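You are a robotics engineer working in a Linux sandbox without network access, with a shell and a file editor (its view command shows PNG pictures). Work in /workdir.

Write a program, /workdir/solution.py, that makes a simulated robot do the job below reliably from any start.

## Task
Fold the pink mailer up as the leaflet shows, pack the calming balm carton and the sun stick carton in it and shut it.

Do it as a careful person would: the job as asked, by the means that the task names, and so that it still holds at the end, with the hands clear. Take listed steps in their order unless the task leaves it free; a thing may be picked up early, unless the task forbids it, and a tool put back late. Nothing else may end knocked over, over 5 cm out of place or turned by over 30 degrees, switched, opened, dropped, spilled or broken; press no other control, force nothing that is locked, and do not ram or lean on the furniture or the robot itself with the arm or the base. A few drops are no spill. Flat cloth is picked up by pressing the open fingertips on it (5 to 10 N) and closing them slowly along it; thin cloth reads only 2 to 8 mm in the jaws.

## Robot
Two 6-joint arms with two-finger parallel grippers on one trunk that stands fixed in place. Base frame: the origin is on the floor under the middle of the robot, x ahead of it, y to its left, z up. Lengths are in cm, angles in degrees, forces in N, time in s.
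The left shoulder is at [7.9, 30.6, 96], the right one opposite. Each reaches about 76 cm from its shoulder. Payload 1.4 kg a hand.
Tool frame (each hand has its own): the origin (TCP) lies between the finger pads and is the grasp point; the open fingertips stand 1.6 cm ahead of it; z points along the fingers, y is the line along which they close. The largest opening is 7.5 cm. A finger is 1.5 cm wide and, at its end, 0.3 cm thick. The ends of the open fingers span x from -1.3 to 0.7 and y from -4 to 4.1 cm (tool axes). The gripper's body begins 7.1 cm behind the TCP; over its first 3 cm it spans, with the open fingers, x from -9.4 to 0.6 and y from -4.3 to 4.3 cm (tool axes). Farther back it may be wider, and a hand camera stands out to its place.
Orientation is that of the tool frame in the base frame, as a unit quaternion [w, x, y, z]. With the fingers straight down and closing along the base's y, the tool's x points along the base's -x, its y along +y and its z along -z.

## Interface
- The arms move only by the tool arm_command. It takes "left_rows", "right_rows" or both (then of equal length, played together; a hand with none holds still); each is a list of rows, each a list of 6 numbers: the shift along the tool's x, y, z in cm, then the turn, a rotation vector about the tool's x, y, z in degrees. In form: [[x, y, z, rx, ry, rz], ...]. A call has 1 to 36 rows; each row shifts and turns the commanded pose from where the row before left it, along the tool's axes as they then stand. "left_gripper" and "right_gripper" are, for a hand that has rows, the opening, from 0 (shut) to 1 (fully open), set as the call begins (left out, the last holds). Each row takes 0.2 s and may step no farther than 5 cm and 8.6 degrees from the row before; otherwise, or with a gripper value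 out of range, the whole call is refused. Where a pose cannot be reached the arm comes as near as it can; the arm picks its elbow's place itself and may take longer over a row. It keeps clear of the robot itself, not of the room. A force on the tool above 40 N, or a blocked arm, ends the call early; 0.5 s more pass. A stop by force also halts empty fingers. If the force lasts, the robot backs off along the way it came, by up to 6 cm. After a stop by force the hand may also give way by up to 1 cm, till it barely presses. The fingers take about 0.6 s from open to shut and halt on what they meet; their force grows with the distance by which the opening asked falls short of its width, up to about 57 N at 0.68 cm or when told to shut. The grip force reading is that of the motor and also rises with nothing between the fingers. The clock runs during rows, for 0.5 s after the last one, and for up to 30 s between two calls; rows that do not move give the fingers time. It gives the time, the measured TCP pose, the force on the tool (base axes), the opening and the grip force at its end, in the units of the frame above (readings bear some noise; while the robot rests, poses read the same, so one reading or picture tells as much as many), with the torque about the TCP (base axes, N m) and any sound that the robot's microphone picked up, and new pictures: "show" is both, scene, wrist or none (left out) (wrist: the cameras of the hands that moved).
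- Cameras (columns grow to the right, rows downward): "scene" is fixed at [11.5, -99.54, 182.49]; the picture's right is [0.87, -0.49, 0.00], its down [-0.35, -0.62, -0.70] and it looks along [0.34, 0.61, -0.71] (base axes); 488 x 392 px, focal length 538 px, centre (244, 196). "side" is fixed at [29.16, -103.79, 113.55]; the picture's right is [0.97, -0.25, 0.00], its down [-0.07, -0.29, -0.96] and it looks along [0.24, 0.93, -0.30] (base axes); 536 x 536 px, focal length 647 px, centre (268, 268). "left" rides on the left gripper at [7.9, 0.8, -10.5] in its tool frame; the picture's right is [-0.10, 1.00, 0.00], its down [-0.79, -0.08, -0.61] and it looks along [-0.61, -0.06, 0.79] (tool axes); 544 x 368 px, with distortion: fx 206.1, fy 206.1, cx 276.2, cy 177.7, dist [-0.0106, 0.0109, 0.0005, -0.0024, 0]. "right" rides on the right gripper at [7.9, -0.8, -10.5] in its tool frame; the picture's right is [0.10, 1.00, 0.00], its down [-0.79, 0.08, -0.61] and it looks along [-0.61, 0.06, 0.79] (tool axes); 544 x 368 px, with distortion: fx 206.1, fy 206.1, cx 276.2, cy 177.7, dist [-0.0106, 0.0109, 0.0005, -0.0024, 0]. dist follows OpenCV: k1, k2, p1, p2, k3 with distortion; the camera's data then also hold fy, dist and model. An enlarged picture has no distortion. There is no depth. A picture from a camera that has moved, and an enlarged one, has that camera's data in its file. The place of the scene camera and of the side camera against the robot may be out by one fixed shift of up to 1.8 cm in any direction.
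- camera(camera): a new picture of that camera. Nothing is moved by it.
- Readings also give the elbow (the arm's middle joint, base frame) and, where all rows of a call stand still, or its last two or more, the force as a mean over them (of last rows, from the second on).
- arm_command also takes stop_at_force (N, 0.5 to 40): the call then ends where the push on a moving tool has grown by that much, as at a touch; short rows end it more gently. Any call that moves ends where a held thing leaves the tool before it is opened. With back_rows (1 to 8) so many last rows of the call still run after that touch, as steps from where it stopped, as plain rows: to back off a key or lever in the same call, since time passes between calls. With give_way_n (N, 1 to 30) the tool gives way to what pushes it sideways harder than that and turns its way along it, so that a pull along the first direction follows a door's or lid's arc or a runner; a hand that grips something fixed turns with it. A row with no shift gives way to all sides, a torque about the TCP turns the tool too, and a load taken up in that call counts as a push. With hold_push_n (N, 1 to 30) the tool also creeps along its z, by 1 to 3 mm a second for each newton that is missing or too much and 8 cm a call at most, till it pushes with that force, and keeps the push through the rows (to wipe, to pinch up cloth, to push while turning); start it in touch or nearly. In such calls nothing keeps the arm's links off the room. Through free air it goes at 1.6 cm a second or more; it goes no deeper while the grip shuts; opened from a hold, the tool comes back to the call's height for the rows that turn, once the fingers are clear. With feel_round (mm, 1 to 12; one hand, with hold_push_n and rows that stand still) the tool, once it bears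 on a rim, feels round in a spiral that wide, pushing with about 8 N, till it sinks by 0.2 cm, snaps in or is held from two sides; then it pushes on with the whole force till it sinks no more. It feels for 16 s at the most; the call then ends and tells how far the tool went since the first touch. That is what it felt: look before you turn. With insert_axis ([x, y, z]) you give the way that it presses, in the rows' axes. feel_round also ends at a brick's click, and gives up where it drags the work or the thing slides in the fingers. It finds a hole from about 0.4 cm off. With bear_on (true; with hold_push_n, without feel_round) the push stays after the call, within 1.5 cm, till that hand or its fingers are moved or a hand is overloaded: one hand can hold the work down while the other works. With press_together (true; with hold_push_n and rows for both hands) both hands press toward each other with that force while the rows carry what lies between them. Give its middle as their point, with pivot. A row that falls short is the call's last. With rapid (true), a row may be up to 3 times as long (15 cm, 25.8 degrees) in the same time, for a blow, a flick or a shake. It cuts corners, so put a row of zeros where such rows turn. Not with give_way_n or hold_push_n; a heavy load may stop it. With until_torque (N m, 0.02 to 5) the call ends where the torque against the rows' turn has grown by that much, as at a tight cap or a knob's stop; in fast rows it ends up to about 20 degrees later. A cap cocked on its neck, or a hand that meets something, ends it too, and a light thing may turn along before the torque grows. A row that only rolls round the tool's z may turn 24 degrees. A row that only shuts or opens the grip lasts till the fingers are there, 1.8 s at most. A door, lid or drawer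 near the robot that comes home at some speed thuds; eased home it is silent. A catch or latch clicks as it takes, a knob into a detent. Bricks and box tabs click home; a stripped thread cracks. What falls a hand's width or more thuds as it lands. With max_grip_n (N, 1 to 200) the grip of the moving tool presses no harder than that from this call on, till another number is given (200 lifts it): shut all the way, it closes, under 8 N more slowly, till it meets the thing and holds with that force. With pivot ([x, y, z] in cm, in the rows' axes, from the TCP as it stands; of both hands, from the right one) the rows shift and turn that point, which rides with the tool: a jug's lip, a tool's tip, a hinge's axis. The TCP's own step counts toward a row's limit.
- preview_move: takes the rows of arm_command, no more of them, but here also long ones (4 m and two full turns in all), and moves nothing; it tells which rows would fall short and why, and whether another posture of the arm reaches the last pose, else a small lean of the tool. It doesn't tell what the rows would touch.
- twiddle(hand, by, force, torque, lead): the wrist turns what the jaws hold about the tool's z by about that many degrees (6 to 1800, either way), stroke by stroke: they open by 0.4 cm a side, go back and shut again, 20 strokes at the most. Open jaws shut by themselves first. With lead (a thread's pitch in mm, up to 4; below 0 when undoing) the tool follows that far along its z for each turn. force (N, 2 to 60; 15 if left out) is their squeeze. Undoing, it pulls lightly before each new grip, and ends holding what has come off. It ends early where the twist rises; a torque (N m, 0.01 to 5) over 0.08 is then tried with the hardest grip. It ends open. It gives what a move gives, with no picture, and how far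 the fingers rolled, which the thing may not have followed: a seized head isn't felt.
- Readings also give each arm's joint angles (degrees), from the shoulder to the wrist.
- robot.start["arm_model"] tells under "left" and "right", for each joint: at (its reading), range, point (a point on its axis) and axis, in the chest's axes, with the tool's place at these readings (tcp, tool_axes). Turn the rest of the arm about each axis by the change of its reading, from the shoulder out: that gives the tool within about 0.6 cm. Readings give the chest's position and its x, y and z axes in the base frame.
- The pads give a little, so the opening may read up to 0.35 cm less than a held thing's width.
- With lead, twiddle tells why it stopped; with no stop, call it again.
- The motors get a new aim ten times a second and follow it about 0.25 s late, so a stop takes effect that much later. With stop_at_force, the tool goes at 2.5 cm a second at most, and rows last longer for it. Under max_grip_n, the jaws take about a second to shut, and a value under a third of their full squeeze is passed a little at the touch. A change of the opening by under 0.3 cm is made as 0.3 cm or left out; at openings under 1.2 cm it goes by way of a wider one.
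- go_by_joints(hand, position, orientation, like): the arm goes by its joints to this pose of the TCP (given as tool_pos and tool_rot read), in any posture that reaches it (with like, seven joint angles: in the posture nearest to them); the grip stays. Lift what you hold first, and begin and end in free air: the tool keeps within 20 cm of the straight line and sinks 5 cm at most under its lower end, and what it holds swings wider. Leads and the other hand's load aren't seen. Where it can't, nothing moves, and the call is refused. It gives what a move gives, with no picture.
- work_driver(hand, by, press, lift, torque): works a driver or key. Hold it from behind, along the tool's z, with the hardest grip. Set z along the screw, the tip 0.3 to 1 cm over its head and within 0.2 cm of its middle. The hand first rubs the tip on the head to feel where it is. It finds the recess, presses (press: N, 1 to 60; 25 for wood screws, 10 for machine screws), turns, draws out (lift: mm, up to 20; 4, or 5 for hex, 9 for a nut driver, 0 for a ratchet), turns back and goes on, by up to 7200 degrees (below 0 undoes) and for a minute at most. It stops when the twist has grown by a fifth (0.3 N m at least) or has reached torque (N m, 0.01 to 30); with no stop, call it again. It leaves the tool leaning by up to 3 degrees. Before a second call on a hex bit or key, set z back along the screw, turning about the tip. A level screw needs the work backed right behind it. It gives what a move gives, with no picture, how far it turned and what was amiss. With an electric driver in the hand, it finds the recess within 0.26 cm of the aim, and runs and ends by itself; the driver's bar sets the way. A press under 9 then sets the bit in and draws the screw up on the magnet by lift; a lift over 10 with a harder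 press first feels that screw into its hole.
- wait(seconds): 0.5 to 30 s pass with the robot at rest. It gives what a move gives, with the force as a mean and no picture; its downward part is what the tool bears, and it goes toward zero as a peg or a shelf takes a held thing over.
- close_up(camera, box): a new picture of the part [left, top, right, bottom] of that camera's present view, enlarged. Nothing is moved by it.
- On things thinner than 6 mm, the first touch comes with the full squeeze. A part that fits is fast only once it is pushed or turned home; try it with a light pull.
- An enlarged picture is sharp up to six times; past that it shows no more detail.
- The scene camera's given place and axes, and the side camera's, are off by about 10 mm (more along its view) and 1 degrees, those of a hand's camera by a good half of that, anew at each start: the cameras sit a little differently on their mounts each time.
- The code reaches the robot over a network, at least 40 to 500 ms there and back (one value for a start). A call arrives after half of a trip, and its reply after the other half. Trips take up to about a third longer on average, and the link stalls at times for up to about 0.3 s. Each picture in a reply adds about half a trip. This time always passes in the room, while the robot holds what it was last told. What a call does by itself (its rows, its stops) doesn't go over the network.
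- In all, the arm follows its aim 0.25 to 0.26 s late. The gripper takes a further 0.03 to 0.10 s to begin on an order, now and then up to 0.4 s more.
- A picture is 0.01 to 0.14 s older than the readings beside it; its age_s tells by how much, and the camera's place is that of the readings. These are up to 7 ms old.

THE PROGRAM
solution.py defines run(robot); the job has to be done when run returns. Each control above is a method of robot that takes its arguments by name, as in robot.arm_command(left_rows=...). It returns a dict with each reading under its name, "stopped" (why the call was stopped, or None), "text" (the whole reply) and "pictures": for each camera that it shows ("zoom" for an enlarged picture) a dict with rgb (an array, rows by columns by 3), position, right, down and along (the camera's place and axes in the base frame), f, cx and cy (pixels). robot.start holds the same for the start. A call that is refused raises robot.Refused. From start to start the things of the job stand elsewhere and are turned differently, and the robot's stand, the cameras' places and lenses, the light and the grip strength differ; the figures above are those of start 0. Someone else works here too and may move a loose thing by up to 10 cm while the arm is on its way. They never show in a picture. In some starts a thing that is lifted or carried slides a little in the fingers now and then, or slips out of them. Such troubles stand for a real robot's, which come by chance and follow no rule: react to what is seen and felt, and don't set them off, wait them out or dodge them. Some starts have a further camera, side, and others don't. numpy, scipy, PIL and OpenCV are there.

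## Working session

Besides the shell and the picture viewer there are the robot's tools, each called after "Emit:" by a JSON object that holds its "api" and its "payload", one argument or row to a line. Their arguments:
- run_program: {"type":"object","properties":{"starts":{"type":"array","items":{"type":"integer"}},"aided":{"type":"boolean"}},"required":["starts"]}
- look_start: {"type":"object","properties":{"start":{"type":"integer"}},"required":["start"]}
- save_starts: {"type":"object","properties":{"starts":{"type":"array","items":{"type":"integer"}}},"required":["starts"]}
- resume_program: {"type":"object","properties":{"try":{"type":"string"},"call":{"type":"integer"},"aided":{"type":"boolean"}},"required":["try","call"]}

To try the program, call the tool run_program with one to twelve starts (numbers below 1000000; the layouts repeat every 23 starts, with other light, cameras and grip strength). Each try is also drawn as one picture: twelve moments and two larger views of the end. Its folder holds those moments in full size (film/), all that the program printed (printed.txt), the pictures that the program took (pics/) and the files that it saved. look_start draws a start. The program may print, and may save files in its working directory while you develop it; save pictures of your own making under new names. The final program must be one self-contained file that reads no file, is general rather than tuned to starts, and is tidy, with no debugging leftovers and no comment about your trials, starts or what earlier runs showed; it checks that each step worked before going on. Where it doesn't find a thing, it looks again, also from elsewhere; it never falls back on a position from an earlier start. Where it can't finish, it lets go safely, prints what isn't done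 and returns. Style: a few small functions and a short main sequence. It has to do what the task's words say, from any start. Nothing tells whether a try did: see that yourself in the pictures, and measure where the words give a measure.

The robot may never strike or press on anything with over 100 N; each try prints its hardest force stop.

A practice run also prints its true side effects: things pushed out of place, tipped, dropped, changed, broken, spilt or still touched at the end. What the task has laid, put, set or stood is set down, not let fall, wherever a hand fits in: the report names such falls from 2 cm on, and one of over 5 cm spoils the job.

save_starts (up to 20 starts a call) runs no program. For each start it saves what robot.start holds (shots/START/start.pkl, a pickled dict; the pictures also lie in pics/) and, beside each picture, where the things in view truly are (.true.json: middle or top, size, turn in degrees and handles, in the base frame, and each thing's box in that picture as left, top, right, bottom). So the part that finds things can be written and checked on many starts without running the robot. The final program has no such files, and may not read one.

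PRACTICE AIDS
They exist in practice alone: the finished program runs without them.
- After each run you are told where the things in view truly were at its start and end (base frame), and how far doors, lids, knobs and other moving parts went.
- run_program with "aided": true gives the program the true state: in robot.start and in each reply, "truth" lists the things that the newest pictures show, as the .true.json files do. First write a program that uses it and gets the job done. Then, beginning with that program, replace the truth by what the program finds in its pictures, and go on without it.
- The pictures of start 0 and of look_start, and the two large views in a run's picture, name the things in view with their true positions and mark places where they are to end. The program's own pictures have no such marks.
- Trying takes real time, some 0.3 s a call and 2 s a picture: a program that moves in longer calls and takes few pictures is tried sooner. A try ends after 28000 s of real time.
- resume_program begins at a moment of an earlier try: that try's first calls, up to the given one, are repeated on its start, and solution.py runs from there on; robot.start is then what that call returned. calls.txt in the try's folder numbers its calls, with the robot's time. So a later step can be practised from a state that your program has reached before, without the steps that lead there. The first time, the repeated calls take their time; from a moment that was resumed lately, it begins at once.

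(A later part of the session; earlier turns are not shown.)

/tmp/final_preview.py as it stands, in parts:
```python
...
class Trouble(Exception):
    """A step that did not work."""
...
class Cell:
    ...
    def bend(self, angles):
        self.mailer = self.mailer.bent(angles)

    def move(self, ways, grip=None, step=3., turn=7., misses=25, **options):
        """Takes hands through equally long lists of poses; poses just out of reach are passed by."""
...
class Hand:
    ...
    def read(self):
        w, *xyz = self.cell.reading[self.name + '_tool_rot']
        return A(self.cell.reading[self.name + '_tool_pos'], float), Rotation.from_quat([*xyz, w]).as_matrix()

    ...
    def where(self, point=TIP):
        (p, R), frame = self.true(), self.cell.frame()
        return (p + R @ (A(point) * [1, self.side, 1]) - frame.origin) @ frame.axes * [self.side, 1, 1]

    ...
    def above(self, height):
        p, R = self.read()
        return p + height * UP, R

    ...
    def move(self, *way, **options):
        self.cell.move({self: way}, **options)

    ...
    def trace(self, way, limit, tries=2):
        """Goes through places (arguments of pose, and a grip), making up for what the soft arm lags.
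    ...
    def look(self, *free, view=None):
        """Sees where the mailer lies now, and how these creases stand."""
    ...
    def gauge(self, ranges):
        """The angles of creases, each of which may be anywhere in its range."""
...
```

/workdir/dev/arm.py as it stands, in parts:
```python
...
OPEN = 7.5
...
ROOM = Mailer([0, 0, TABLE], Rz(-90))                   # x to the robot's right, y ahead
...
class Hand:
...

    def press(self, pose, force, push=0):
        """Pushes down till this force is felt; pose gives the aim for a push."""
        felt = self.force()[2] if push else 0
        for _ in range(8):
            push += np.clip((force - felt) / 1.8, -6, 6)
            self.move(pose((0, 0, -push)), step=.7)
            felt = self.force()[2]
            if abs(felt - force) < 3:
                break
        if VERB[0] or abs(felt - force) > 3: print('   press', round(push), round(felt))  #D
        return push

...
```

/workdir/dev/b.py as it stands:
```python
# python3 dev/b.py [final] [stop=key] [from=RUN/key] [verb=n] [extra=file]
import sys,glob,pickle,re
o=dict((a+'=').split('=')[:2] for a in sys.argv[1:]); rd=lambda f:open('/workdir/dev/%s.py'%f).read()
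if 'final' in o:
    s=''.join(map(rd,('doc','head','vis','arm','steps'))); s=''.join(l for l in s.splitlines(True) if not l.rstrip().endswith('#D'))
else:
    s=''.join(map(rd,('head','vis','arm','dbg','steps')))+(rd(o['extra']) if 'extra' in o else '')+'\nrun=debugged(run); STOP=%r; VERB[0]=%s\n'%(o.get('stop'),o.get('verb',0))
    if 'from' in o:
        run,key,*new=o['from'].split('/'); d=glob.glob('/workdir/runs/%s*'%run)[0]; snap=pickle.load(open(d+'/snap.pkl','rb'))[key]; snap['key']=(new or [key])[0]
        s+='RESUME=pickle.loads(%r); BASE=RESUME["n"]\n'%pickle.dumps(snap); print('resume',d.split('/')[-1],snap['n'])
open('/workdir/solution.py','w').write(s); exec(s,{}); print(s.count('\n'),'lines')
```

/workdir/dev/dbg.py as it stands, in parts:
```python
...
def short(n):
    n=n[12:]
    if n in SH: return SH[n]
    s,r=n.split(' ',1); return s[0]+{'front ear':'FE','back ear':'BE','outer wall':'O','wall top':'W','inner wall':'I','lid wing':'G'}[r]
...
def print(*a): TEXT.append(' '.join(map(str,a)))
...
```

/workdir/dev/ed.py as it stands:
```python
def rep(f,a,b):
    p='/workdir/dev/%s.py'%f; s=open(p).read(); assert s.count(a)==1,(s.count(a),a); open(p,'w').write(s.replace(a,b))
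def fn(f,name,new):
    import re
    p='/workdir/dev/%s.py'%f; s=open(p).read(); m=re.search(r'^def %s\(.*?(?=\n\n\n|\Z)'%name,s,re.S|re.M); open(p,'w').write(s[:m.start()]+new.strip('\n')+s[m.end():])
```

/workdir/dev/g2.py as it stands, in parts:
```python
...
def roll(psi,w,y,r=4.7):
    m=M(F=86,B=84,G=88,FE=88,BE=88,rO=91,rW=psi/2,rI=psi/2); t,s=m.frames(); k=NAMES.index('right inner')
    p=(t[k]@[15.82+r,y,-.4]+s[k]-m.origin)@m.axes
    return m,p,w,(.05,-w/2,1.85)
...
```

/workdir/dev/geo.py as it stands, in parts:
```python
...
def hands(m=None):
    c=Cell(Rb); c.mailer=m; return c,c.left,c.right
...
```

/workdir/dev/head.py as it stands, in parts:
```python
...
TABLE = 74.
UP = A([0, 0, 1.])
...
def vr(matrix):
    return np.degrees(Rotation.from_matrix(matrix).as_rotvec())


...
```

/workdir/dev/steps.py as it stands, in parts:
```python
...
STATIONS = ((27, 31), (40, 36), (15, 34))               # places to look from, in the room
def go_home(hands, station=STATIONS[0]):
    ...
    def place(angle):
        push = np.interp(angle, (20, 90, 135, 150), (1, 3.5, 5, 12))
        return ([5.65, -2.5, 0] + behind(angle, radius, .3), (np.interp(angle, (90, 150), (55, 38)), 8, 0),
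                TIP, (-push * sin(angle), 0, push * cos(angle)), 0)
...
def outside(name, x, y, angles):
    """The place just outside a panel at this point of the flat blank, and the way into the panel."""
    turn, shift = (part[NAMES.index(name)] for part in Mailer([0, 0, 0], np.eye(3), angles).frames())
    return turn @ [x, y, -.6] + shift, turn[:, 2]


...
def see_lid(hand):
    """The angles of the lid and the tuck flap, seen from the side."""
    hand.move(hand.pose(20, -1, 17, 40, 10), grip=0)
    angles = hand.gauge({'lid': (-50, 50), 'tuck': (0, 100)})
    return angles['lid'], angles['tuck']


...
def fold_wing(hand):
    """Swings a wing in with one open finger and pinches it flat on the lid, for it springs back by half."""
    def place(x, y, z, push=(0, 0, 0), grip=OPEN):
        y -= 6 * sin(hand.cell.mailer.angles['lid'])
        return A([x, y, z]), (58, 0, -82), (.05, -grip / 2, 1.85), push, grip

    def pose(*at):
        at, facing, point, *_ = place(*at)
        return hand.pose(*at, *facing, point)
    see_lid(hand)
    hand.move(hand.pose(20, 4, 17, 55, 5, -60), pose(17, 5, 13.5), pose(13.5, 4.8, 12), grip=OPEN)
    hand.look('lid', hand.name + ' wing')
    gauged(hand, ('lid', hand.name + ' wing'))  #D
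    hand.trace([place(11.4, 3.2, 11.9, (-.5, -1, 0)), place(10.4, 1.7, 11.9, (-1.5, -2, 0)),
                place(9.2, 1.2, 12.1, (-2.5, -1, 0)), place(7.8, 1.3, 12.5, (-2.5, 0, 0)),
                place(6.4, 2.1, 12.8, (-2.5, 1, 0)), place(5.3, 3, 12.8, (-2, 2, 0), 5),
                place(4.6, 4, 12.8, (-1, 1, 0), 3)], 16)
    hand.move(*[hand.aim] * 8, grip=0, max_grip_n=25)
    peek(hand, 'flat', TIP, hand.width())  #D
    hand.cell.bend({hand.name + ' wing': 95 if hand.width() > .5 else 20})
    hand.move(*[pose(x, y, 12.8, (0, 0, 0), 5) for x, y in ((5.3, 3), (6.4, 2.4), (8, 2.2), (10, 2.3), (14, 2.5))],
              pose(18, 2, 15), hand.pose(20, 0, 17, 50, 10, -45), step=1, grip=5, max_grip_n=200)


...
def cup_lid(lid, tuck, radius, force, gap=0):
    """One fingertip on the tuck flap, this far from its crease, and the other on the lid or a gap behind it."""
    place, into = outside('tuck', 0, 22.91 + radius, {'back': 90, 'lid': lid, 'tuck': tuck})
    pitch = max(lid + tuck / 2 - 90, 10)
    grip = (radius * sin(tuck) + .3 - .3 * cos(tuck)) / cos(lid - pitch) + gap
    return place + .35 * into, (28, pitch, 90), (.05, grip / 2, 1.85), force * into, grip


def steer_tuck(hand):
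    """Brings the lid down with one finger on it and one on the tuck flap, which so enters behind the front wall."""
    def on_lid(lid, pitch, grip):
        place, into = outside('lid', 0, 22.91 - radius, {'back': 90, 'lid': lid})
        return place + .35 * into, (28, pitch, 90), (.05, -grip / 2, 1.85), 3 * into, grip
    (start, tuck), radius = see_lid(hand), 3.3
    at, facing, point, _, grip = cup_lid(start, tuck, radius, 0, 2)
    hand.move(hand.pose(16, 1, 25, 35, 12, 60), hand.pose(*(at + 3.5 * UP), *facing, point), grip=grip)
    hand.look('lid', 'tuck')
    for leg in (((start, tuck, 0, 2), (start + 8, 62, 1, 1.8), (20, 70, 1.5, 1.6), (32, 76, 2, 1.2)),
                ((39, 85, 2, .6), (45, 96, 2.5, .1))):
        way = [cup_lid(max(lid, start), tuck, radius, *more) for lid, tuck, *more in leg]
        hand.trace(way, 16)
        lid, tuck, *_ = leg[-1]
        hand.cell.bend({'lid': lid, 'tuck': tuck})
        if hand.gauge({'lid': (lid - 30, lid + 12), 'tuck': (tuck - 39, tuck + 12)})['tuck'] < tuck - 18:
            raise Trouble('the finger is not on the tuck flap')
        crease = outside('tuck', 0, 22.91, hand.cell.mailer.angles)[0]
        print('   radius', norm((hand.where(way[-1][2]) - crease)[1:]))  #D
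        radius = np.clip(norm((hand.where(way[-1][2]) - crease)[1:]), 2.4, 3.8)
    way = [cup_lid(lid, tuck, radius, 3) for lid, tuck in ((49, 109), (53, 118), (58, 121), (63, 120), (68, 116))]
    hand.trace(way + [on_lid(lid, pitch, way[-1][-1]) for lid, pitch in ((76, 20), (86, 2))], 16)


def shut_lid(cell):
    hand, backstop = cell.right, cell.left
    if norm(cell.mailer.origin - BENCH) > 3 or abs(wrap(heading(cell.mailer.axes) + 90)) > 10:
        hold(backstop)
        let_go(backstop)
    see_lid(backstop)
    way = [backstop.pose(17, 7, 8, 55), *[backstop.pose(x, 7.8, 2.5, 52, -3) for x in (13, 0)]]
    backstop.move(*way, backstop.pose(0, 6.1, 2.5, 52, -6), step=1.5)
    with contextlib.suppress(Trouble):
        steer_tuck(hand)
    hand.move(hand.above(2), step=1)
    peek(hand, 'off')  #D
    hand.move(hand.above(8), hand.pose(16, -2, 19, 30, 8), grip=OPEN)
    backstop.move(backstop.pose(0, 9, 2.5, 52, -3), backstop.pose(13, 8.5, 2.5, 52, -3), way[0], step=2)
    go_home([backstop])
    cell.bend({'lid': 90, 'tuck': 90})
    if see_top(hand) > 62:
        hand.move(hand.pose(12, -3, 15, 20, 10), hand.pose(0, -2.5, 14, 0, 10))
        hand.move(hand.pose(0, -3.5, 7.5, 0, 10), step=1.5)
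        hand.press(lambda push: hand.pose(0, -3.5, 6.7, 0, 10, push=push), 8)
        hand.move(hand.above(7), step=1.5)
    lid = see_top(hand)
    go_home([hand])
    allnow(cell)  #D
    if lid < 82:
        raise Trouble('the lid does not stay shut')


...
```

Emit:
{"api": "resume_program", "payload": {
  "try": "099_start70",
  "call": 483,
  "aided": true
}}

```text
start 70: the program ran to its end; ended at 994 s after 90 calls; force stops 2, the hardest at 42 N; side effects: care box front is still touched; picture: runs/105_start70/film.png
truly, at the start (base frame, cm): pink mailer middle [50.6, -15.2, 74.1], turned -16.0 degrees; calming balm carton middle [47.9, 23.8, 74.9], turned -126.0 degrees; pink mailer inside top [50.7, -14.8, 74.3], turned -16.0 degrees; sun stick carton middle [54.6, -43.5, 74.9], turned -178.0 degrees
truly, at the end (base frame, cm): pink mailer middle [41.1, -0.9, 74.2], turned -93.0 degrees; calming balm carton middle [42.0, 1.8, 75.3], turned -96.0 degrees; pink mailer inside top [41.5, -1.0, 74.3], turned -93.0 degrees; sun stick carton middle [41.5, -4.3, 75.3], turned 86.0 degrees; pink mailer front wall middle [35.4, -0.6, 77.3], turned to 88.5 degrees (shut 90.0, open 0.0); pink mailer right front ear middle [37.4, -9.3, 77.2], turned to 89.5 degrees (shut 90.0, open 0.0); pink mailer right inner wall middle [40.7, -9.1, 77.3], turned to 86.9 degrees (shut 90.0, open 0.0); pink mailer right wall top middle [40.7, -9.4, 80.4], turned to 92.5 degrees (shut 90.0, open 0.0); pink mailer right outer wall middle [40.6, -9.8, 77.3], turned to 89.6 degrees (shut 90.0, open 0.0); pink mailer left front ear middle [38.4, 7.7, 77.2], turned to 89.5 degrees (shut 90.0, open 0.0); pink mailer back wall middle [46.8, -1.2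, 77.3], turned to 89.4 degrees (shut 90.0, open 0.0); pink mailer left inner wall middle [41.6, 7.2, 77.3], turned to 87.6 degrees (shut 90.0, open 0.0); pink mailer right lid wing middle [43.8, -8.5, 85.8], turned to 96.3 degrees (shut 90.0, open 0.0); pink mailer left wall top middle [41.6, 7.6, 80.4], turned to 91.7 degrees (shut 90.0, open 0.0); pink mailer left outer wall middle [41.6, 7.9, 77.3], turned to 89.6 degrees (shut 90.0, open 0.0); pink mailer lid middle [46.5, -1.2, 85.9], turned to 4.0 degrees (shut 90.0, open 0.0)
truly, parts that move: pink mailer left wall top turns from 90 (shut) to 0 (open) degrees: 0 at the start, 0 to 99.1 on the way, 91.7 at the end; pink mailer left inner wall turns from 90 (shut) to 0 (open) degrees: 0 at the start, 0 to 110.6 on the way, 87.6 at the end; pink mailer left outer wall turns from 90 (shut) to 0 (open) degrees: -0 at the start, -0 to 90.5 on the way, 89.6 at the end; pink mailer left front ear turns from 90 (shut) to 0 (open) degrees: -0 at the start, -0 to 170.3 on the way, 89.5 at the end; pink mailer left back ear turns from 90 (shut) to 0 (open) degrees: 0 at the start, -77.1 to 172 on the way, 89.5 at the end; pink mailer left lid wing turns from 90 (shut) to 0 (open) degrees: 0 at the start, 0 to 50.6 on the way, 0.6 at the end; pink mailer front wall turns from 90 (shut) to 0 (open) degrees: 0 at the start, 0 to 125.6 on the way, 88.5 at the end; pink mailer back wall turns from 90 (shut) to 0 (open) degrees: -0 at the start, -0 to 160.7 on the way, 89.4 at the end
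== fold_wings.1 483 t825
485 see_wings r q0.82 d2.0,1  # L=3 T=52
   gauge L 5(3) lG 3(0) rG -1(-1)
488 hold l q0.86 d0.5,1  
   gauge F 95(90) L 3(3)
495 held l [ 3.7 -5.8  4.2]  F [ 3 -1  9] # M40.2,0.1 y-90 t0 F=90 L=-2
497 see_lid r q0.63 d1.6,1  
   gauge L -3(-2) T 57(52)
500 pinched r [11.8  5.7 13. ] 0.24 F [ 0 -2  2] # L=0
505 see_lid r q0.76 d0.1,1  # M40.0,-0.1 y-91 t0 rG=36
   gauge L -3(0) T 57(52)
507 fold_wing r q0.83 d0.5,2  
   gauge L -2(0) rG 35(36)
509 t0 r [11.3  2.8 11.6] want [11.4  3.4 11.9] lead [0.  0.2 0.1] F [1 2 1] # rG=49
511 t1 r [10.2  1.1 11.6] want [10.4  1.9 11.9] lead [0.1 0.4 0.1] F [1 2 0] # rG=71
513 t2 r [ 8.9  1.  11.9] want [ 9.2  1.4 12.1] lead [0.1 0.5 0.1] F [1 0 0] # rG=83
515 t3 r [ 7.5  1.4 12.2] want [ 7.8  1.5 12.5] lead [0.  0.3 0.1] F [ 2  2 -1] # T=55 rG=99
517 t4 r [ 6.   2.2 12.8] want [ 6.4  2.3 12.8] lead [-0.   0.2 -0.2] F [ 2 -2 -1] # rG=120
520 t5 r [ 5.   3.  12.3] want [ 5.3  3.2 12.8] lead [-0.1 -0.2 -0.3] F [ 1 -2  0] # L=-10 T=52 rG=130
522 t6 r [ 4.7  3.8 12.3] want [ 4.6  4.2 12.8] lead [-0.2 -0.2 -0.3] F [2 0 0] # L=-5 rG=144
524 flat r [ 4.4  5.8 12.5] 0.78 F [0 2 0] # B=88 L=2 T=50 rG=172
531 see_wings r q0.84 d1.5,1  # M40.3,0.1 y-93 t0 L=-0 rG=96
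   gauge L -4(-0) lG 5(0) rG 95(96)
534 hold r q0.85 d1.3,2  # B=89
   gauge F 90(90) L -5(-0)
541 held r [ 3.1 -5.6  4.8]  F [ 2 -2 12] # M40.6,-0.5 y-90 t1 
543 see_lid l q0.64 d1.1,1  
   gauge L -2(-0) T 52(50)
546 pinched l [12.3  5.9 11.6] 0.24 F [ 0  0 -1] # M40.6,-0.5 y-91 t0 lG=6
551 see_lid l q0.87 d0.8,1 lG~38 # M40.6,-0.5 y-90 t1 
   gauge L -5(-0) T 48(50)
553 fold_wing l q0.83 d1.6,1  # lG=36
   gauge L -5(-0) lG 37(36)
556 t0 l [11.4  3.2 11.4] want [11.4  3.7 11.9] lead [-0.1  0.9  1.6] F [-1 -1 -1] 
558 t1 l [10.1  1.7 12.1] want [10.4  2.2 11.9] lead [0.  1.1 1.5] F [ 1  2 -1] # L=-3
560 t2 l [ 8.8  1.6 12.4] want [ 9.2  1.7 12.1] lead [0.1 1.  1.3] F [ 0  1 -1] 
562 t3 l [ 7.6  2.  12.8] want [ 7.8  1.8 12.5] lead [0.2 0.8 1.2] F [ 1  4 -1] 
564 t4 l [ 6.5  2.5 13.2] want [ 6.4  2.6 12.8] lead [-0.   0.7  1. ] F [0 0 0] # M40.6,-0.5 y-91 t0 L=-5 lG=33
567 t5 l [ 5.5  3.2 13.3] want [ 5.3  3.5 12.8] lead [-0.3  0.2  1.3] F [1 1 0] # lG=25
570 t6 l [ 4.9  4.2 13.1] want [ 4.6  4.5 12.8] lead [-0.9  0.1  1.5] F [2 0 0] # M40.9,-0.7 y-92 t0 L=-7
572 flat l [ 4.8  6.1 12.7] 0.24 F [ 3 -1  0] # M41.1,-1.0 y-94 t0 L=6 lG=1
```

```bash
cd /workdir && cat > dev/x7.py <<'EOF'
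def off(h,tag):
    (p,R),(q,S)=h.aim,h.read(); print(tag,h.name,'read-aim',q-p,vr(S@R.T))
def tour(cell):
    for h in cell.hands:
        off(h,'home')
        h.move(h.pose(20,-1,17,40,10),grip=0); off(h,'lid')
        h.move(h.pose(20,4,17,55,5,-60),h.pose(17,5,13.5,58,0,-82)); off(h,'wing')
        h.move(h.pose(20,0,19,50,10,-45)); go_home([h]); off(h,'home')
def fold_wings(cell):
    tour(cell)
    for h in cell.hands:
        p,R=h.aim; x,y,z,w=Rotation.from_matrix(R).as_quat(); t=cell.reading['time']
        try: r=cell.robot.go_by_joints(hand=h.name,position=[float(v) for v in p],orientation=[float(v) for v in (w,x,y,z)],like=cell.reading[h.name+'_joint angles'])
        except Exception as e: print('refused',e); continue
        cell.reading=r; print(r['text'][:300].replace('\n',' | '),r['time']-t)
    tour(cell)
    raise Halt
EOF
python3 dev/b.py from=099_start70/fold_wings.1 extra=x7 verb=1
```

```text
resume 099_start70 483
1475 lines
```

Emit:
{"api": "resume_program", "payload": {
  "try": "099_start70",
  "call": 483,
  "aided": true
}}

```text
start 70: the program ran to its end; ended at 870 s after 18 calls; force stops 0; side effects: none; picture: runs/106_start70/film.png
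truly, at the start (base frame, cm): pink mailer middle [50.6, -15.2, 74.1], turned -16.0 degrees; calming balm carton middle [47.9, 23.8, 74.9], turned -126.0 degrees; pink mailer inside top [50.7, -14.8, 74.3], turned -16.0 degrees; sun stick carton middle [54.6, -43.5, 74.9], turned -178.0 degrees
truly, at the end (base frame, cm): pink mailer middle [40.7, 0.5, 74.1], turned -89.0 degrees; calming balm carton middle [41.0, 3.5, 75.2], turned -91.0 degrees; pink mailer inside top [41.1, 0.5, 74.3], turned -89.0 degrees; sun stick carton middle [41.2, -2.6, 75.2], turned 92.0 degrees; pink mailer left lid wing middle [45.7, 10.6, 86.0], turned to 0.1 degrees (shut 90.0, open 0.0); pink mailer right lid wing middle [46.1, -9.4, 86.0], turned to -1.1 degrees (shut 90.0, open 0.0); pink mailer left wall top middle [40.5, 9.1, 80.4], turned to 91.8 degrees (shut 90.0, open 0.0); pink mailer right wall top middle [40.8, -8.0, 80.4], turned to 92.6 degrees (shut 90.0, open 0.0); pink mailer right front ear middle [37.6, -8.0, 77.2], turned to 89.5 degrees (shut 90.0, open 0.0); pink mailer left outer wall middle [40.5, 9.4, 77.3], turned to 89.6 degrees (shut 90.0, open 0.0); pink mailer left inner wall middle [40.5, 8.7, 77.3], turned to 87.6 degrees (shut 90.0, open 0.0); pink mailer right outer wall middle [40.8, -8.3, 77.3], turned to 89.6 degrees (shut 90.0, open 0.0); pink mailer right inner wall middle [40.8, -7.6, 77.3], turned to 86.7 degrees (shut 90.0, open 0.0); pink mailer right back ear middle [43.9, -7.9, 77.1], turned to 89.5 degrees (shut 90.0, open 0.0); pink mailer tuck flap middle [43.2, 0.6, 93.0], turned to 51.8 degrees (shut 90.0, open 0.0); pink mailer lid middle [45.9, 0.6, 85.9], turned to 3.4 degrees (shut 90.0, open 0.0)
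truly, parts that move: pink mailer left lid wing turns from 90 (shut) to 0 (open) degrees: 0.1 at the start, 0.1 to 0.1 on the way, 0.1 at the end; pink mailer left wall top turns from 90 (shut) to 0 (open) degrees: 91.8 at the start, 91.8 to 91.8 on the way, 91.8 at the end; pink mailer right lid wing turns from 90 (shut) to 0 (open) degrees: -1.1 at the start, -1.1 to -1.1 on the way, -1.1 at the end; pink mailer right wall top turns from 90 (shut) to 0 (open) degrees: 92.6 at the start, 92.6 to 92.6 on the way, 92.6 at the end; pink mailer left outer wall turns from 90 (shut) to 0 (open) degrees: 89.6 at the start, 89.6 to 89.6 on the way, 89.6 at the end; pink mailer right front ear turns from 90 (shut) to 0 (open) degrees: 89.5 at the start, 89.5 to 89.5 on the way, 89.5 at the end; pink mailer left inner wall turns from 90 (shut) to 0 (open) degrees: 87.6 at the start, 87.6 to 87.6 on the way, 87.6 at the end; pink mailer right outer wall turns from 90 (shut) to 0 (open) degrees: 89.6 at the start, 89.6 to 89.6 on the way, 89.6 at the end
== fold_wings.1 483 t825
home left read-aim [ 0.1  0.2 -0.4] [ 0.   3.1 -1. ]
lid left read-aim [-0.   0.1 -0.6] [ 0.6  3.  -0.7]
wing left read-aim [-0.2  0.3 -1. ] [ 0.5  2.7 -0.8]
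home left read-aim [ 0.3  0.3 -0.3] [ 0.3  3.1 -0.2]
home right read-aim [0.1 0.  0. ] [ 0.1 -0.2  0.1]
lid right read-aim [-0.4  0.1  0.1] [-0.4  0.4  0.1]
wing right read-aim [ 0.1 -0.1  0.2] [-0.2 -0.3  0.3]
home right read-aim [0.1 0.  0. ] [-0.   0.1 -0.6]
time: 847.7 | left_tool_pos: [31.12, 27.06, 94.46] | left_tool_rot: [-0.03, 0.004, 1.0, -0.001] | left_ft_force: [0.4, 0.1, 0.5] | left_moment: [0.02, 0.01, -0.02] | left_grip_width: 7.48 | left_finger_force: 0.2 | left_joint angles: [5.5, 9.1, 0.0, 103.5, 70.8, 89.6, 5.0] | left_elbow: [12.1, 29.37, 122.12] | right_ 1.1000000000000227
time: 848.6 | left_tool_pos: [31.09, 27.07, 94.46] | left_tool_rot: [-0.03, 0.004, 1.0, 0.0] | left_ft_force: [1.1, 1.2, 0.5] | left_moment: [-0.01, 0.03, 0.0] | left_grip_width: 7.48 | left_finger_force: 0.0 | left_joint angles: [5.5, 9.1, 0.0, 103.5, 70.9, 89.7, 5.1] | left_elbow: [12.1, 29.37, 122.12] | right_tool 0.8999999999999773
home left read-aim [-0.1  0.1 -0.1] [-0.1  0.3 -0.1]
lid left read-aim [-0.1 -0.   0.2] [ 0.3  0.  -0.2]
wing left read-aim [0.  0.2 0.1] [ 0.2 -0.2  0.1]
home left read-aim [ 0.2  0.  -0. ] [-0.3  0.3  0.1]
home right read-aim [0. 0. 0.] [ 0.1  0.3 -0.4]
lid right read-aim [-0.3  0.   0. ] [-0.3  0.4 -0.1]
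wing right read-aim [ 0.1 -0.1  0.2] [ 0.  -0.2  0. ]
home right read-aim [ 0.2  0.1 -0.1] [ 0.3  0.2 -0.2]
```

```bash
cd /workdir && sed -n 1,60p dev/vis.py && grep -n "def go_home" -A10 dev/steps.py
```

```text
# ---------------------------------------------------------------- the blank
# Mailer frame: origin on the table under the base's middle, x to its right, y toward the lid.
HALF = 0.15                                             # half the board's thickness


def both_halves(half):
    return half + [(-x, y) for x, y in half[::-1]]


def blank_panels():
    """name: (parent, a point on the crease, direction away from it, outline as it lies flat)"""
    panels = {
        'base': (None, (0, 0), (0, 1), both_halves([(8.83, -5.65), (8.83, 5.65)])),
        'front': ('base', (0, -5.65), (0, -1), both_halves(
            [(8.48, -5.65), (8.48, -11.85), (1.05, -11.85), (.85, -11.25), (.35, -10.85)])),
        'back': ('base', (0, 5.65), (0, 1), both_halves([(8.48, 5.65), (8.48, 11.95)])),
        'lid': ('back', (0, 11.95), (0, 1), both_halves([(7.72, 11.95), (7.72, 22.91)])),
        'tuck': ('lid', (0, 22.91), (0, 1), both_halves(
            [(7.2, 22.91), (7.2, 26.25), (6.9, 27.4), (6.05, 28.25), (4.9, 28.55)]))}
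    ear = [(8.48, 6), (13.35, 6), (13.7, 6.35), (13.7, 10.2), (11.15, 11.6), (8.48, 11.75)]
    tab = [(21.85, 1.8), (22.15, 1.95), (22.15, 4.05), (21.85, 4.2), (21.85, 5.13), (15.82, 5.42)]
    for side, s in (('right ', 1), ('left ', -1)):
        for name, parent, x, outline in (
                ('wing', 'lid', 7.72, [(7.72, 12.25), (9.2, 12.65), (10.2, 13.3), (11.3, 14.4),
                                       (13.05, 16.9), (13.05, 20.4), (7.72, 22.25)]),
                ('back ear', 'back', 8.48, ear),
                ('front ear', 'front', 8.48, [(x, -y) for x, y in ear]),
                ('outer', 'base', 8.83, [(8.83, -5.83), (15.13, -5.83), (15.13, 5.83), (8.83, 5.83)]),
                ('top', side + 'outer', 15.13, [(15.13, -5.42), (15.82, -5.42), (15.82, 5.42), (15.13, 5.42)]),
                ('inner', side + 'top', 15.82, tab + [(x, -y) for x, y in tab[::-1]])):
            panels[side + name] = (parent, (s * x, 0), (s, 0), [(s * u, v) for u, v in outline])
    return panels


PANELS = blank_panels()
NAMES = list(PANELS)
SLOTS = [[(s * 7.92, e * 1.8), (s * 8.4, e * 1.8), (s * 8.4, e * 4.17), (s * 7.92, e * 4.17)]
         for s in (1, -1) for e in (1, -1)]


def panel_at(xy, chart=[]):
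    """Index of the panel at these points of the flat blank, -1 beside it."""
    if not chart:
        chart.append(np.full((1200, 1200), -1, np.int16))
        for i, outline in [*enumerate(p[3] for p in PANELS.values()), *((-1, s) for s in SLOTS)]:
            cv2.fillPoly(chart[0], [np.int32(np.round((A(outline) + 30) * 20))], i)
    cell = np.clip(np.round((xy + 30) * 20), 0, 1199).astype(int)
    return chart[0][cell[..., 1], cell[..., 0]]


def rim_points():
    """Points along all outlines: place, outward direction, panel, panel beyond it (or -1)."""
    found = []
    for i, outline in [*enumerate(p[3] for p in PANELS.values()), *((0, s) for s in SLOTS)]:
        for a, b in zip(A(outline), np.roll(outline, -1, 0)):
            length = norm(b - a)
            out = A([b[1] - a[1], a[0] - b[0]]) / length
            for t in (np.arange(round(length / .5)) + .5) / max(round(length / .5), 1):
                p = a + t * (b - a)
                out = out if panel_at(p - .1 * out) == i else -out
7:def go_home(hands, station=STATIONS[0]):
8-    hands[0].cell.move({hand: [hand.above(3 * (hand.read()[0][2] < TABLE + 17)), hand.pose(*station, 19, frame=ROOM)]
9-                        for hand in hands}, grip=OPEN)
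10-    for hand in hands:                                  # a move that was cut short leaves the aim astray
11-        (p, R), (q, S) = hand.aim, hand.read()
12-        if norm(q - p) > 1.2 or norm(vr(R.T @ S)) > 4:
13-            print('   astray', hand.name, q - p, vr(R.T @ S))  #D
14-            hand.aim = q, S
15-
16-
17-def calibrate(cell):
```

```bash
cd /workdir && python3 - <<'EOF'
exec(open('/workdir/dev/ed.py').read())
fn('steps','go_home','''def go_home(hands, station=STATIONS[0]):
    hands[0].cell.move({hand: [hand.above(3 * (hand.read()[0][2] < TABLE + 17)), hand.pose(*station, 19, frame=ROOM)]
                        for hand in hands}, grip=OPEN)
    for hand in hands:
        hand.settle()
''')
rep('arm','''    def press(self, pose, force, push=0):''','''    def settle(self):
        """Commands the aim outright where the hand is off it, as it is after a move that was cut short."""
        (p, R), (q, S) = self.aim, self.read()
        if norm(q - p) > .6 or norm(vr(R.T @ S)) > 1.3:
            print('   astray', self.name, q - p, vr(R.T @ S))  #D
            self.cell.reading = self.cell.robot.go_by_joints(
                hand=self.name, position=p.tolist(), like=self.cell.reading[self.name + '_joint angles'],
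                orientation=np.roll(Rotation.from_matrix(R).as_quat(), 1).tolist())

    def press(self, pose, force, push=0):''')
rep('steps','''pose(17, 5, 13.5), pose(13.5, 4.8, 12), grip=OPEN)''','''pose(17, 5, 13.5), pose(13.5, 4.8, 12.6), grip=OPEN)''')
rep('steps','''    hand.trace([place(11.4, 3.2, 11.9, (-.5, -1, 0)), place(10.4, 1.7, 11.9, (-1.5, -2, 0)),
                place(9.2, 1.2, 12.1, (-2.5, -1, 0)), place(7.8, 1.3, 12.5, (-2.5, 0, 0)),''','''    hand.trace([place(11.3, 3.5, 12.6, (-.5, -.5, 0)), place(10.3, 2, 12.6, (-1.5, -1.3, 0)),
                place(9.2, 1.4, 12.6, (-2.5, -.7, 0)), place(7.8, 1.4, 12.6, (-2.5, 0, 0)),''')
EOF
python3 dev/b.py from=099_start70/fold_wings.1 extra=x0 verb=2
```

```text
resume 099_start70 483
1465 lines
```

Emit:
{"api": "resume_program", "payload": {
  "try": "099_start70",
  "call": 483,
  "aided": true
}}

```text
start 70: the program ran to its end; ended at 1063 s after 133 calls; force stops 0; side effects: none; picture: runs/107_start70/film.png
truly, at the start (base frame, cm): pink mailer middle [50.6, -15.2, 74.1], turned -16.0 degrees; calming balm carton middle [47.9, 23.8, 74.9], turned -126.0 degrees; pink mailer inside top [50.7, -14.8, 74.3], turned -16.0 degrees; sun stick carton middle [54.6, -43.5, 74.9], turned -178.0 degrees
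truly, at the end (base frame, cm): pink mailer middle [41.8, -0.4, 74.1], turned -92.0 degrees; calming balm carton middle [42.5, 2.5, 75.2], turned -93.0 degrees; pink mailer inside top [42.2, -0.4, 74.3], turned -92.0 degrees; sun stick carton middle [42.1, -3.7, 75.2], turned 89.0 degrees; pink mailer right lid wing middle [42.8, -7.9, 84.6], turned to 96.5 degrees (shut 90.0, open 0.0); pink mailer right wall top middle [41.5, -9.0, 80.4], turned to 92.5 degrees (shut 90.0, open 0.0); pink mailer left lid wing middle [43.2, 6.9, 84.6], turned to 97.4 degrees (shut 90.0, open 0.0); pink mailer left wall top middle [42.0, 8.1, 80.4], turned to 91.7 degrees (shut 90.0, open 0.0); pink mailer right outer wall middle [41.5, -9.3, 77.3], turned to 89.6 degrees (shut 90.0, open 0.0); pink mailer right inner wall middle [41.5, -8.6, 77.3], turned to 86.8 degrees (shut 90.0, open 0.0); pink mailer left outer wall middle [42.1, 8.4, 77.3], turned to 89.6 degrees (shut 90.0, open 0.0); pink mailer left inner wall middle [42.0, 7.7, 77.3], turned to 87.6 degrees (shut 90.0, open 0.0); pink mailer tuck flap middle [40.3, -0.4, 91.2], turned to 52.3 degrees (shut 90.0, open 0.0); pink mailer lid middle [45.1, -0.5, 85.5], turned to 21.9 degrees (shut 90.0, open 0.0); pink mailer front wall middle [36.1, -0.3, 77.3], turned to 89.4 degrees (shut 90.0, open 0.0); pink mailer back wall middle [47.4, -0.6, 77.3], turned to 91.2 degrees (shut 90.0, open 0.0)
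truly, parts that move: pink mailer left lid wing turns from 90 (shut) to 0 (open) degrees: 0.1 at the start, 0.1 to 172 on the way, 97.4 at the end; pink mailer left wall top turns from 90 (shut) to 0 (open) degrees: 91.8 at the start, 91.7 to 91.8 on the way, 91.7 at the end; pink mailer right lid wing turns from 90 (shut) to 0 (open) degrees: -1.1 at the start, -1.1 to 172 on the way, 96.5 at the end; pink mailer right wall top turns from 90 (shut) to 0 (open) degrees: 92.6 at the start, 92.5 to 92.6 on the way, 92.5 at the end; pink mailer left outer wall turns from 90 (shut) to 0 (open) degrees: 89.6 at the start, 89.6 to 89.6 on the way, 89.6 at the end; pink mailer right front ear turns from 90 (shut) to 0 (open) degrees: 89.5 at the start, 89.5 to 89.5 on the way, 89.5 at the end; pink mailer left inner wall turns from 90 (shut) to 0 (open) degrees: 87.6 at the start, 87.6 to 87.6 on the way, 87.6 at the end; pink mailer right outer wall turns from 90 (shut) to 0 (open) degrees: 89.6 at the start, 89.6 to 89.6 on the way, 89.6 at the end
) L -5(-0)
542 held r [ 3.1 -5.7  4.8]  F [ 2 -1 12] # M40.7,-0.5 y-91 t1 
544 see_lid l q0.73 d1.9,1  
   gauge L -3(-0) T 50(50)
547 pinched l [11.5  5.8 12.5] 0.2 F [ 2 -3  0] # M40.8,-0.5 y-91 t0 L=2 lG=6
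552 see_lid l q0.77 d0.4,1  # M40.8,-0.5 y-91 t1 L=-2 lG=35
   gauge L -4(-2) T 50(50)
554 fold_wing l q0.82 d1.4,2  
   gauge L -4(-2) lG 34(35)
556 t0 l [11.2  3.5 12.3] want [11.3  3.9 12.6] lead [-0.   0.1  0.2] F [1 1 0] # lG=41
558 t1 l [10.1  2.1 12.6] want [10.3  2.4 12.6] lead [0.  0.2 0.2] F [-1 -1  1] # L=7 lG=60
560 t2 l [ 9.1  1.6 12.7] want [ 9.2  1.8 12.6] lead [-0.   0.2  0.2] F [ 1 -2  1] # lG=77
562 t3 l [ 7.6  1.6 12.7] want [ 7.8  1.8 12.6] lead [-0.   0.2  0.1] F [ 1  0 -1] # L=0 lG=100
564 t4 l [ 6.   2.2 13.4] want [ 6.4  2.5 12.8] lead [ 0.1  0.2 -0.2] F [ 1 -3  0] # M40.9,-0.5 y-91 t0 L=-6 lG=119
567 t5 l [ 5.1  3.4 13.1] want [ 5.3  3.4 12.8] lead [ 0.  -0.3 -0.6] F [0 0 1] # L=-10 lG=135
569 t6 l [ 4.6  4.  12.8] want [ 4.6  4.4 12.8] lead [-0.  -0.2 -0.5] F [ 0 -1  1] # L=-6 lG=148
571 flat l [ 4.4  5.4 12.6] 0.68 F [ 1 -1  1] # M41.0,-0.6 y-92 t0 L=8 lG=172
578 see_wings r q0.85 d1.0,2  # L=1 lG=98
   gauge L -1(1) lG 95(98) rG 97(96)
== shut_lid.1 579 t1010
581 see_lid l q0.89 d0.9,2  
   gauge L -2(1) T 48(49)
584 see_lid r q0.88 d2.6,0  
   gauge L -1(1) T 49(49)
586 steer_tuck r q0.96 d0.9,0  
588 t0 r [-0.4  3.1 19.9] want [ 0.   3.6 19.8] lead [ 0.2 -0.1 -0.1] F [-1  2  1] # L=3 T=54
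590 t1 r [ 0.2  0.9 18.5] want [ 0.   1.3 18.8] lead [ 0.2 -0.   0.1] F [-1  1  2] # L=16
592 t2 r [ 0.2 -1.7 16.9] want [ 0.  -1.4 17. ] lead [ 0.1 -0.1  0.1] F [-1  1  1] # B=91 L=28 T=59
594 t3 r [ 0.2 -3.4 15. ] want [ 0.  -3.4 15. ] lead [ 0.2 -0.3 -0. ] F [-1  2  1] # L=38 T=63
595 steer_tuck r q0.83 d0.3,1  
   gauge L 38(38) T 64(63)
   radius 1.9191242616489013
597 t0 r [ 0.1 -3.9 13.9] want [ 0.  -3.4 13.8] lead [-0.  -0.1 -0.3] F [ 1 -1  2] # L=43 T=73
599 t1 r [ 0.1 -4.7 12.5] want [ 0.  -3.8 12.5] lead [ 0.  -0.3 -0.4] F [ 1 -1  2] # M41.8,-0.4 y-92 t0 L=50 T=77
600 steer_tuck r q0.87 d1.1,1  
   gauge L 53(50) T 76(77)
602 off r [ 0.  -2.8 14.7]  F [-1  1  0] # L=43 T=61
607 see_top r q0.89 d0.8,0  # L=22 T=52
   gauge L 24(22) T 49(52)
609 see_top r q0.89 d0.1,0  
   gauge L 24(22) T 48(52)
613  t=1060 F=89 B=91 L=22 T=52 lG=97 rG=96 rBE=90 lO=90 lW=92 lI=88 rO=90 rW=92 rI=87 
shut_lid: the lid does not stay shut
  FAILED [('shut_lid', 1405)]
616  t=1060 F=89 B=91 L=22 T=52 lG=97 rG=96 lO=90 lW=92 lI=88 rO=90 rW=92 rI=87
```

```bash
cd /workdir && for d in runs/089* runs/097* runs/099*; do echo "$(basename $d): $(sed -n '/== shut_lid.1/,/ off /p' $d/log.txt | grep -E 'gauge|radius' | sed 's/ *gauge//; s/ *radius \(....\).*/r\1/' | tail -n +2 | head -5 | tr '\n' '|')"; done
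```

```text
089_start37: 
089_start41: 
089_start44:  L -4(-4) T 39(42)| L 34(33) T 77(76)|r3.16| L 46(44) T 93(92)|r3.10|
089_start45:  L -8(-7) T 55(56)| L 28(27) T 77(79)|   radius 4.4| L 39(38) T 101(100)|r4.32|
089_start53:  L -5(-3) T 41(41)| L 38(37) T 69(68)|r3.26| L 43(42) T 96(97)|r3.69|
089_start58:  L -5(-4) T 40(41)| L 36(34) T 71(69)|r3.14| L 45(44) T 92(91)|r3.16|
089_start63:  L -8(-6) T 41(43)| L 40(38) T 66(65)|r3.25| L 46(44) T 92(92)|r3.16|
089_start66:  L -2(-1) T 41(41)| L 36(33) T 77(77)|r2.97| L 44(42) T 100(101)|r2.82|
097_start41:  L -1(-1) T 52(54)| L 35(34) T 73(73)|r3.08| L 45(43) T 96(97)|r2.97|
099_start69:  L -6(-4) T 41(42)| L 35(34) T 72(71)|r3.30| L 50(47) T 89(89)|r3.16|
099_start70: 
099_start71:  L -10(-9) T 57(58)| L 25(23) T 85(87)|r3.79| L 36(35) T 105(106)|   radius 4.4|
099_start72: 
099_start73:  L 0(0) T 50(50)| L 9(9) T 50(51)| L 6(3) T 47(51)| L 6(3) T 48(51)| L 7(5) T 52(52)|
099_start74:  L -3(-3) T 40(42)| L 38(37) T 72(69)|r3.82| L 42(40) T 99(98)|r4.23|
099_start75:  L -7(-7) T 41(44)| L 35(24) T 85(92)|r2.91| L 40(34) T 105(105)|r3.46|
099_start76:  L -2(-1) T 37(39)| L 38(37) T 64(64)|r3.09| L 46(45) T 89(89)|r3.01|
099_start77:  L -3(-3) T 54(56)| L 29(30) T 78(75)|r4.16| L 44(44) T 96(95)|r4.10|
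099_start78:  L -8(-7) T 55(56)| L 30(31) T 76(72)|r4.05| L 43(43) T 94(92)|r4.22|
```

```bash
cd /workdir && python3 - <<'EOF'
exec(open('/workdir/dev/ed.py').read())
fn('steps','steer_tuck','''def steer_tuck(hand):
    """Brings the lid down with one finger on it and one on the tuck flap, which so enters behind the front wall."""
    def on_lid(lid, pitch, grip):
        place, into = outside('lid', 0, 22.91 - radius, {'back': 90, 'lid': lid})
        return place + .35 * into, (28, pitch, 90), (.05, -grip / 2, 1.85), 2 * into, grip
    start, rest = see_lid(hand)
    radius = np.interp(start + rest, (36, 56), (4.4, 3.7))      # on a steep flap the finger slides toward the crease
    at, facing, point, into, grip = cup_lid(start, rest, radius, 1, 1.6)
    hand.move(hand.pose(16, 3, 25, 35, 12, 60), hand.pose(*(at - 2 * into + 2 * UP), *facing, point), grip=grip)
    hand.look('lid', 'tuck')
    hand.move(hand.pose(*(at - 1.5 * into), *facing, point))
    for leg in (((start, rest, 0, 1.6), (start + 10, 60, 1, 1.6), (22, 68, 1.5, 1.5), (33, 75, 2, 1.2)),
                ((39, 86, 2, .6), (45, 97, 2.5, .1))):
        way = [cup_lid(max(lid, start), tuck, radius, *more) for lid, tuck, *more in leg]
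        hand.trace(way, 16)
        lid, tuck, *_ = leg[-1]
        hand.cell.bend({'lid': lid, 'tuck': tuck})
        if hand.gauge({'lid': (lid - 30, lid + 12), 'tuck': (39, tuck + 18)})['tuck'] < min(rest + 7, 68):
            raise Trouble('the finger is not on the tuck flap')
        crease = outside('tuck', 0, 22.91, hand.cell.mailer.angles)[0]
        print('   radius', radius, norm((hand.where(way[-1][2]) - crease)[1:]))  #D
        radius = np.clip(norm((hand.where(way[-1][2]) - crease)[1:]), 2.2, 3.9)
    way = [cup_lid(lid, tuck, radius, 3) for lid, tuck in ((49, 111), (53, 120), (58, 123), (63, 121), (68, 116))]
    hand.trace(way + [on_lid(lid, pitch, way[-1][-1]) for lid, pitch in ((76, 20), (86, 2))], 16)
''')
rep('steps',"backstop.pose(0, 6.1, 2.5, 52, -6), step=1.5)","backstop.pose(0, 5.6, 2.5, 52, -6), step=1.5)")
EOF
python3 dev/b.py from=107_start70/shut_lid.1 extra=x0 verb=2
```

```text
resume 107_start70 579
1467 lines
```

Emit:
{"api": "resume_program", "payload": {
  "try": "107_start70",
  "call": 579,
  "aided": true
}}

```text
start 70: the program ran to its end; ended at 1090 s after 61 calls; force stops 0; side effects: none; picture: runs/108_start70/film.png
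truly, at the start (base frame, cm): pink mailer middle [50.6, -15.2, 74.1], turned -16.0 degrees; calming balm carton middle [47.9, 23.8, 74.9], turned -126.0 degrees; pink mailer inside top [50.7, -14.8, 74.3], turned -16.0 degrees; sun stick carton middle [54.6, -43.5, 74.9], turned -178.0 degrees
truly, at the end (base frame, cm): calming balm carton middle [42.6, 2.5, 75.2], turned -95.0 degrees; pink mailer right wall top middle [41.5, -9.1, 80.4], turned to 92.5 degrees (shut 90.0, open 0.0); pink mailer left wall top middle [41.8, 8.0, 80.4], turned to 91.7 degrees (shut 90.0, open 0.0); pink mailer right outer wall middle [41.5, -9.4, 77.3], turned to 89.6 degrees (shut 90.0, open 0.0); pink mailer right inner wall middle [41.5, -8.7, 77.3], turned to 86.9 degrees (shut 90.0, open 0.0); pink mailer right lid wing middle [41.7, -8.0, 77.9], turned to 96.5 degrees (shut 90.0, open 0.0); pink mailer left outer wall middle [41.8, 8.3, 77.3], turned to 89.6 degrees (shut 90.0, open 0.0); pink mailer left inner wall middle [41.8, 7.6, 77.3], turned to 87.7 degrees (shut 90.0, open 0.0); pink mailer left lid wing middle [41.9, 6.8, 77.9], turned to 97.3 degrees (shut 90.0, open 0.0); pink mailer lid middle [41.7, -0.6, 80.2], turned to 91.5 degrees (shut 90.0, open 0.0); pink mailer front wall middle [36.0, -0.5, 77.3], turned to 89.4 degrees (shut 90.0, open 0.0); pink mailer tuck flap middle [36.3, -0.5, 77.2], turned to 88.1 degrees (shut 90.0, open 0.0); pink mailer back wall middle [47.3, -0.7, 77.3], turned to 90.9 degrees (shut 90.0, open 0.0)
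truly, parts that move: pink mailer left lid wing turns from 90 (shut) to 0 (open) degrees: 0.1 at the start, 0.1 to 172 on the way, 97.3 at the end; pink mailer left wall top turns from 90 (shut) to 0 (open) degrees: 91.8 at the start, 91.7 to 91.8 on the way, 91.7 at the end; pink mailer right lid wing turns from 90 (shut) to 0 (open) degrees: -1.1 at the start, -1.1 to 172 on the way, 96.5 at the end; pink mailer right wall top turns from 90 (shut) to 0 (open) degrees: 92.6 at the start, 92.5 to 92.6 on the way, 92.5 at the end; pink mailer left outer wall turns from 90 (shut) to 0 (open) degrees: 89.6 at the start, 89.6 to 89.6 on the way, 89.6 at the end; pink mailer right front ear turns from 90 (shut) to 0 (open) degrees: 89.5 at the start, 89.5 to 89.5 on the way, 89.5 at the end; pink mailer left inner wall turns from 90 (shut) to 0 (open) degrees: 87.6 at the start, 87.6 to 87.7 on the way, 87.7 at the end; pink mailer right outer wall turns from 90 (shut) to 0 (open) degrees: 89.6 at the start, 89.6 to 89.6 on the way, 89.6 at the end
== shut_lid.1 579 t1010
581 see_lid l q0.92 d1.0,1  
   gauge L -2(1) T 49(49)
584 see_lid r q0.89 d2.6,0  
   gauge L -1(1) T 50(49)
586 steer_tuck r q0.93 d0.6,1  
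589 t0 r [ 0.1  3.2 20. ] want [ 0.   3.1 20.2] lead [ 0.  -0.2  0. ] F [-1  1  0] # L=3
591 t1 r [ 0.1  0.1 18.4] want [ 0.   0.4 18.9] lead [ 0.  -0.   0.2] F [ 1 -2  0] # L=18 T=53
593 t2 r [ 0.2 -2.3 16.7] want [ 0.  -2.4 16.9] lead [ 0.1 -0.2  0.2] F [-4  3  2] # B=91 L=28 T=61
596 t3 r [ 0.1 -4.1 14.6] want [ 0.  -4.2 14.7] lead [ 0.3 -0.6 -0.1] F [-1  1  2] # L=39 T=67
597 steer_tuck r q0.89 d0.1,1  
   gauge L 40(39) T 67(67)
   radius 3.957675963387299 2.4156108026577305
600 t0 r [ 0.1 -3.6 14. ] want [ 0.  -3.4 13.8] lead [-0.1 -0.3 -0.5] F [ 1 -1  4] # M41.2,-0.6 y-91 t0 T=85
602 t1 r [ 0.  -4.1 12.7] want [ 0.  -3.8 12.5] lead [-0.1 -0.4 -0.7] F [ 1 -2  4] # M41.3,-0.4 y-92 t0 L=45 T=91
603 steer_tuck r q0.84 d0.6,1  
   gauge L 46(45) T 90(91)
   radius 2.4156108026577305 2.077444076278076
606 t0 r [-0.1 -4.  11.8] want [ 0.  -3.6 11.7] lead [ 0.6 -0.  -0.6] F [ 0 -4  4] # M41.7,-0.1 y-94 t0 L=51 T=100
609 t1 r [ 0.1 -4.2 10.9] want [ 0.  -3.6 10.9] lead [ 1.2 -0.1 -0.9] F [-1 -3  2] # M41.9,-0.2 y-93 t0 L=57 T=105
611 t2 r [-0.4 -4.   9.7] want [ 0.  -3.9 10.1] lead [ 1.4 -0.3 -1. ] F [-2 -2  3] # M42.0,-0.3 y-92 t0 L=62
614 t3 r [-0.4 -4.   8.9] want [ 0.  -4.2  9.2] lead [ 1.5 -0.7 -1.6] F [-1 -2  3] # M42.1,-0.4 y-91 t0 L=65
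617 t4 r [-0.1 -3.9  8. ] want [ 0.  -4.6  8.3] lead [ 1.4 -1.4 -1.9] F [ 0 -2  1] # L=69 T=103
620 t5 r [ 1.  -4.2  6.9] want [ 0.  -2.8  8.8] lead [-0.4  0.5  0.5] F [1 0 0] # L=91 T=89
622 t6 r [ 0.1 -3.8  6.8] want [ 0.  -3.1  7.3] lead [-0.5  0.6  0.6] F [ 3 -3 -1] 
624 off r [ 0.1 -5.1  8.2]  F [ 0 -1 -1] 
629 see_top r q0.92 d1.0,0  
   gauge L 88(91) T 85(89)
   press 6 7
636 see_top r q0.92 d0.1,0  
   gauge L 88(92) T 85(88)
640  t=1089 F=89 B=91 L=92 T=88 lG=97 rG=96 rBE=90 lO=90 lW=92 lI=88 rO=90 rW=92 rI=87 
The mailer is packed and shut.
```

```bash
cd /workdir && python3 - <<'EOF'
exec(open('/workdir/dev/ed.py').read())
fn('steps','steer_tuck','''def steer_tuck(hand):
    """Brings the lid down with one finger on it and one on the tuck flap, which so enters behind the front wall.
    The lid has to lead at first, or the finger would slide up the flap."""
    def on_lid(lid, pitch, grip):
        place, into = outside('lid', 0, 22.91 - radius, {'back': 90, 'lid': lid})
        return place + .35 * into, (28, pitch, 90), (.05, -grip / 2, 1.85), 2 * into, grip
    (start, rest), radius = see_lid(hand), 3.9
    at, facing, point, into, grip = cup_lid(start, rest, radius, 1, 1.5)
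    hand.move(hand.pose(16, 3, 25, 35, 12, 60), hand.pose(*(at - 2 * into + 2 * UP), *facing, point), grip=grip)
    hand.look('lid', 'tuck')
    hand.move(hand.pose(*(at - 1.5 * into), *facing, point))
    for leg in ([(start + turn, rest + turn / 2.8, turn / 25, 1.5) for turn in np.linspace(0, max(42 - start, 3), 4)],
                ((45, 77, 2, .8), (47, 89, 2.5, .4), (48, 99, 2.5, .1))):
        way = [cup_lid(lid, tuck, radius, *more) for lid, tuck, *more in leg]
        hand.trace(way, 16)
        lid, tuck, *_ = leg[-1]
        hand.cell.bend({'lid': lid, 'tuck': tuck})
        if hand.gauge({'lid': (lid - 30, lid + 12), 'tuck': (39, tuck + 18)})['tuck'] < (rest + tuck) / 2 - 4:
            raise Trouble('the finger is not on the tuck flap')
        crease = outside('tuck', 0, 22.91, hand.cell.mailer.angles)[0]
        print('   radius', radius, norm((hand.where(way[-1][2]) - crease)[1:]))  #D
        radius = np.clip(norm((hand.where(way[-1][2]) - crease)[1:]), 2.2, 3.9)
    way = [cup_lid(lid, tuck, radius, 3) for lid, tuck in ((50, 111), (53, 120), (58, 123), (63, 121), (68, 116))]
    hand.trace(way + [on_lid(lid, pitch, way[-1][-1]) for lid, pitch in ((76, 20), (86, 2))], 16)
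''')
EOF
python3 dev/b.py from=107_start70/shut_lid.1 extra=x0 verb=2
```

```text
resume 107_start70 579
1467 lines
```

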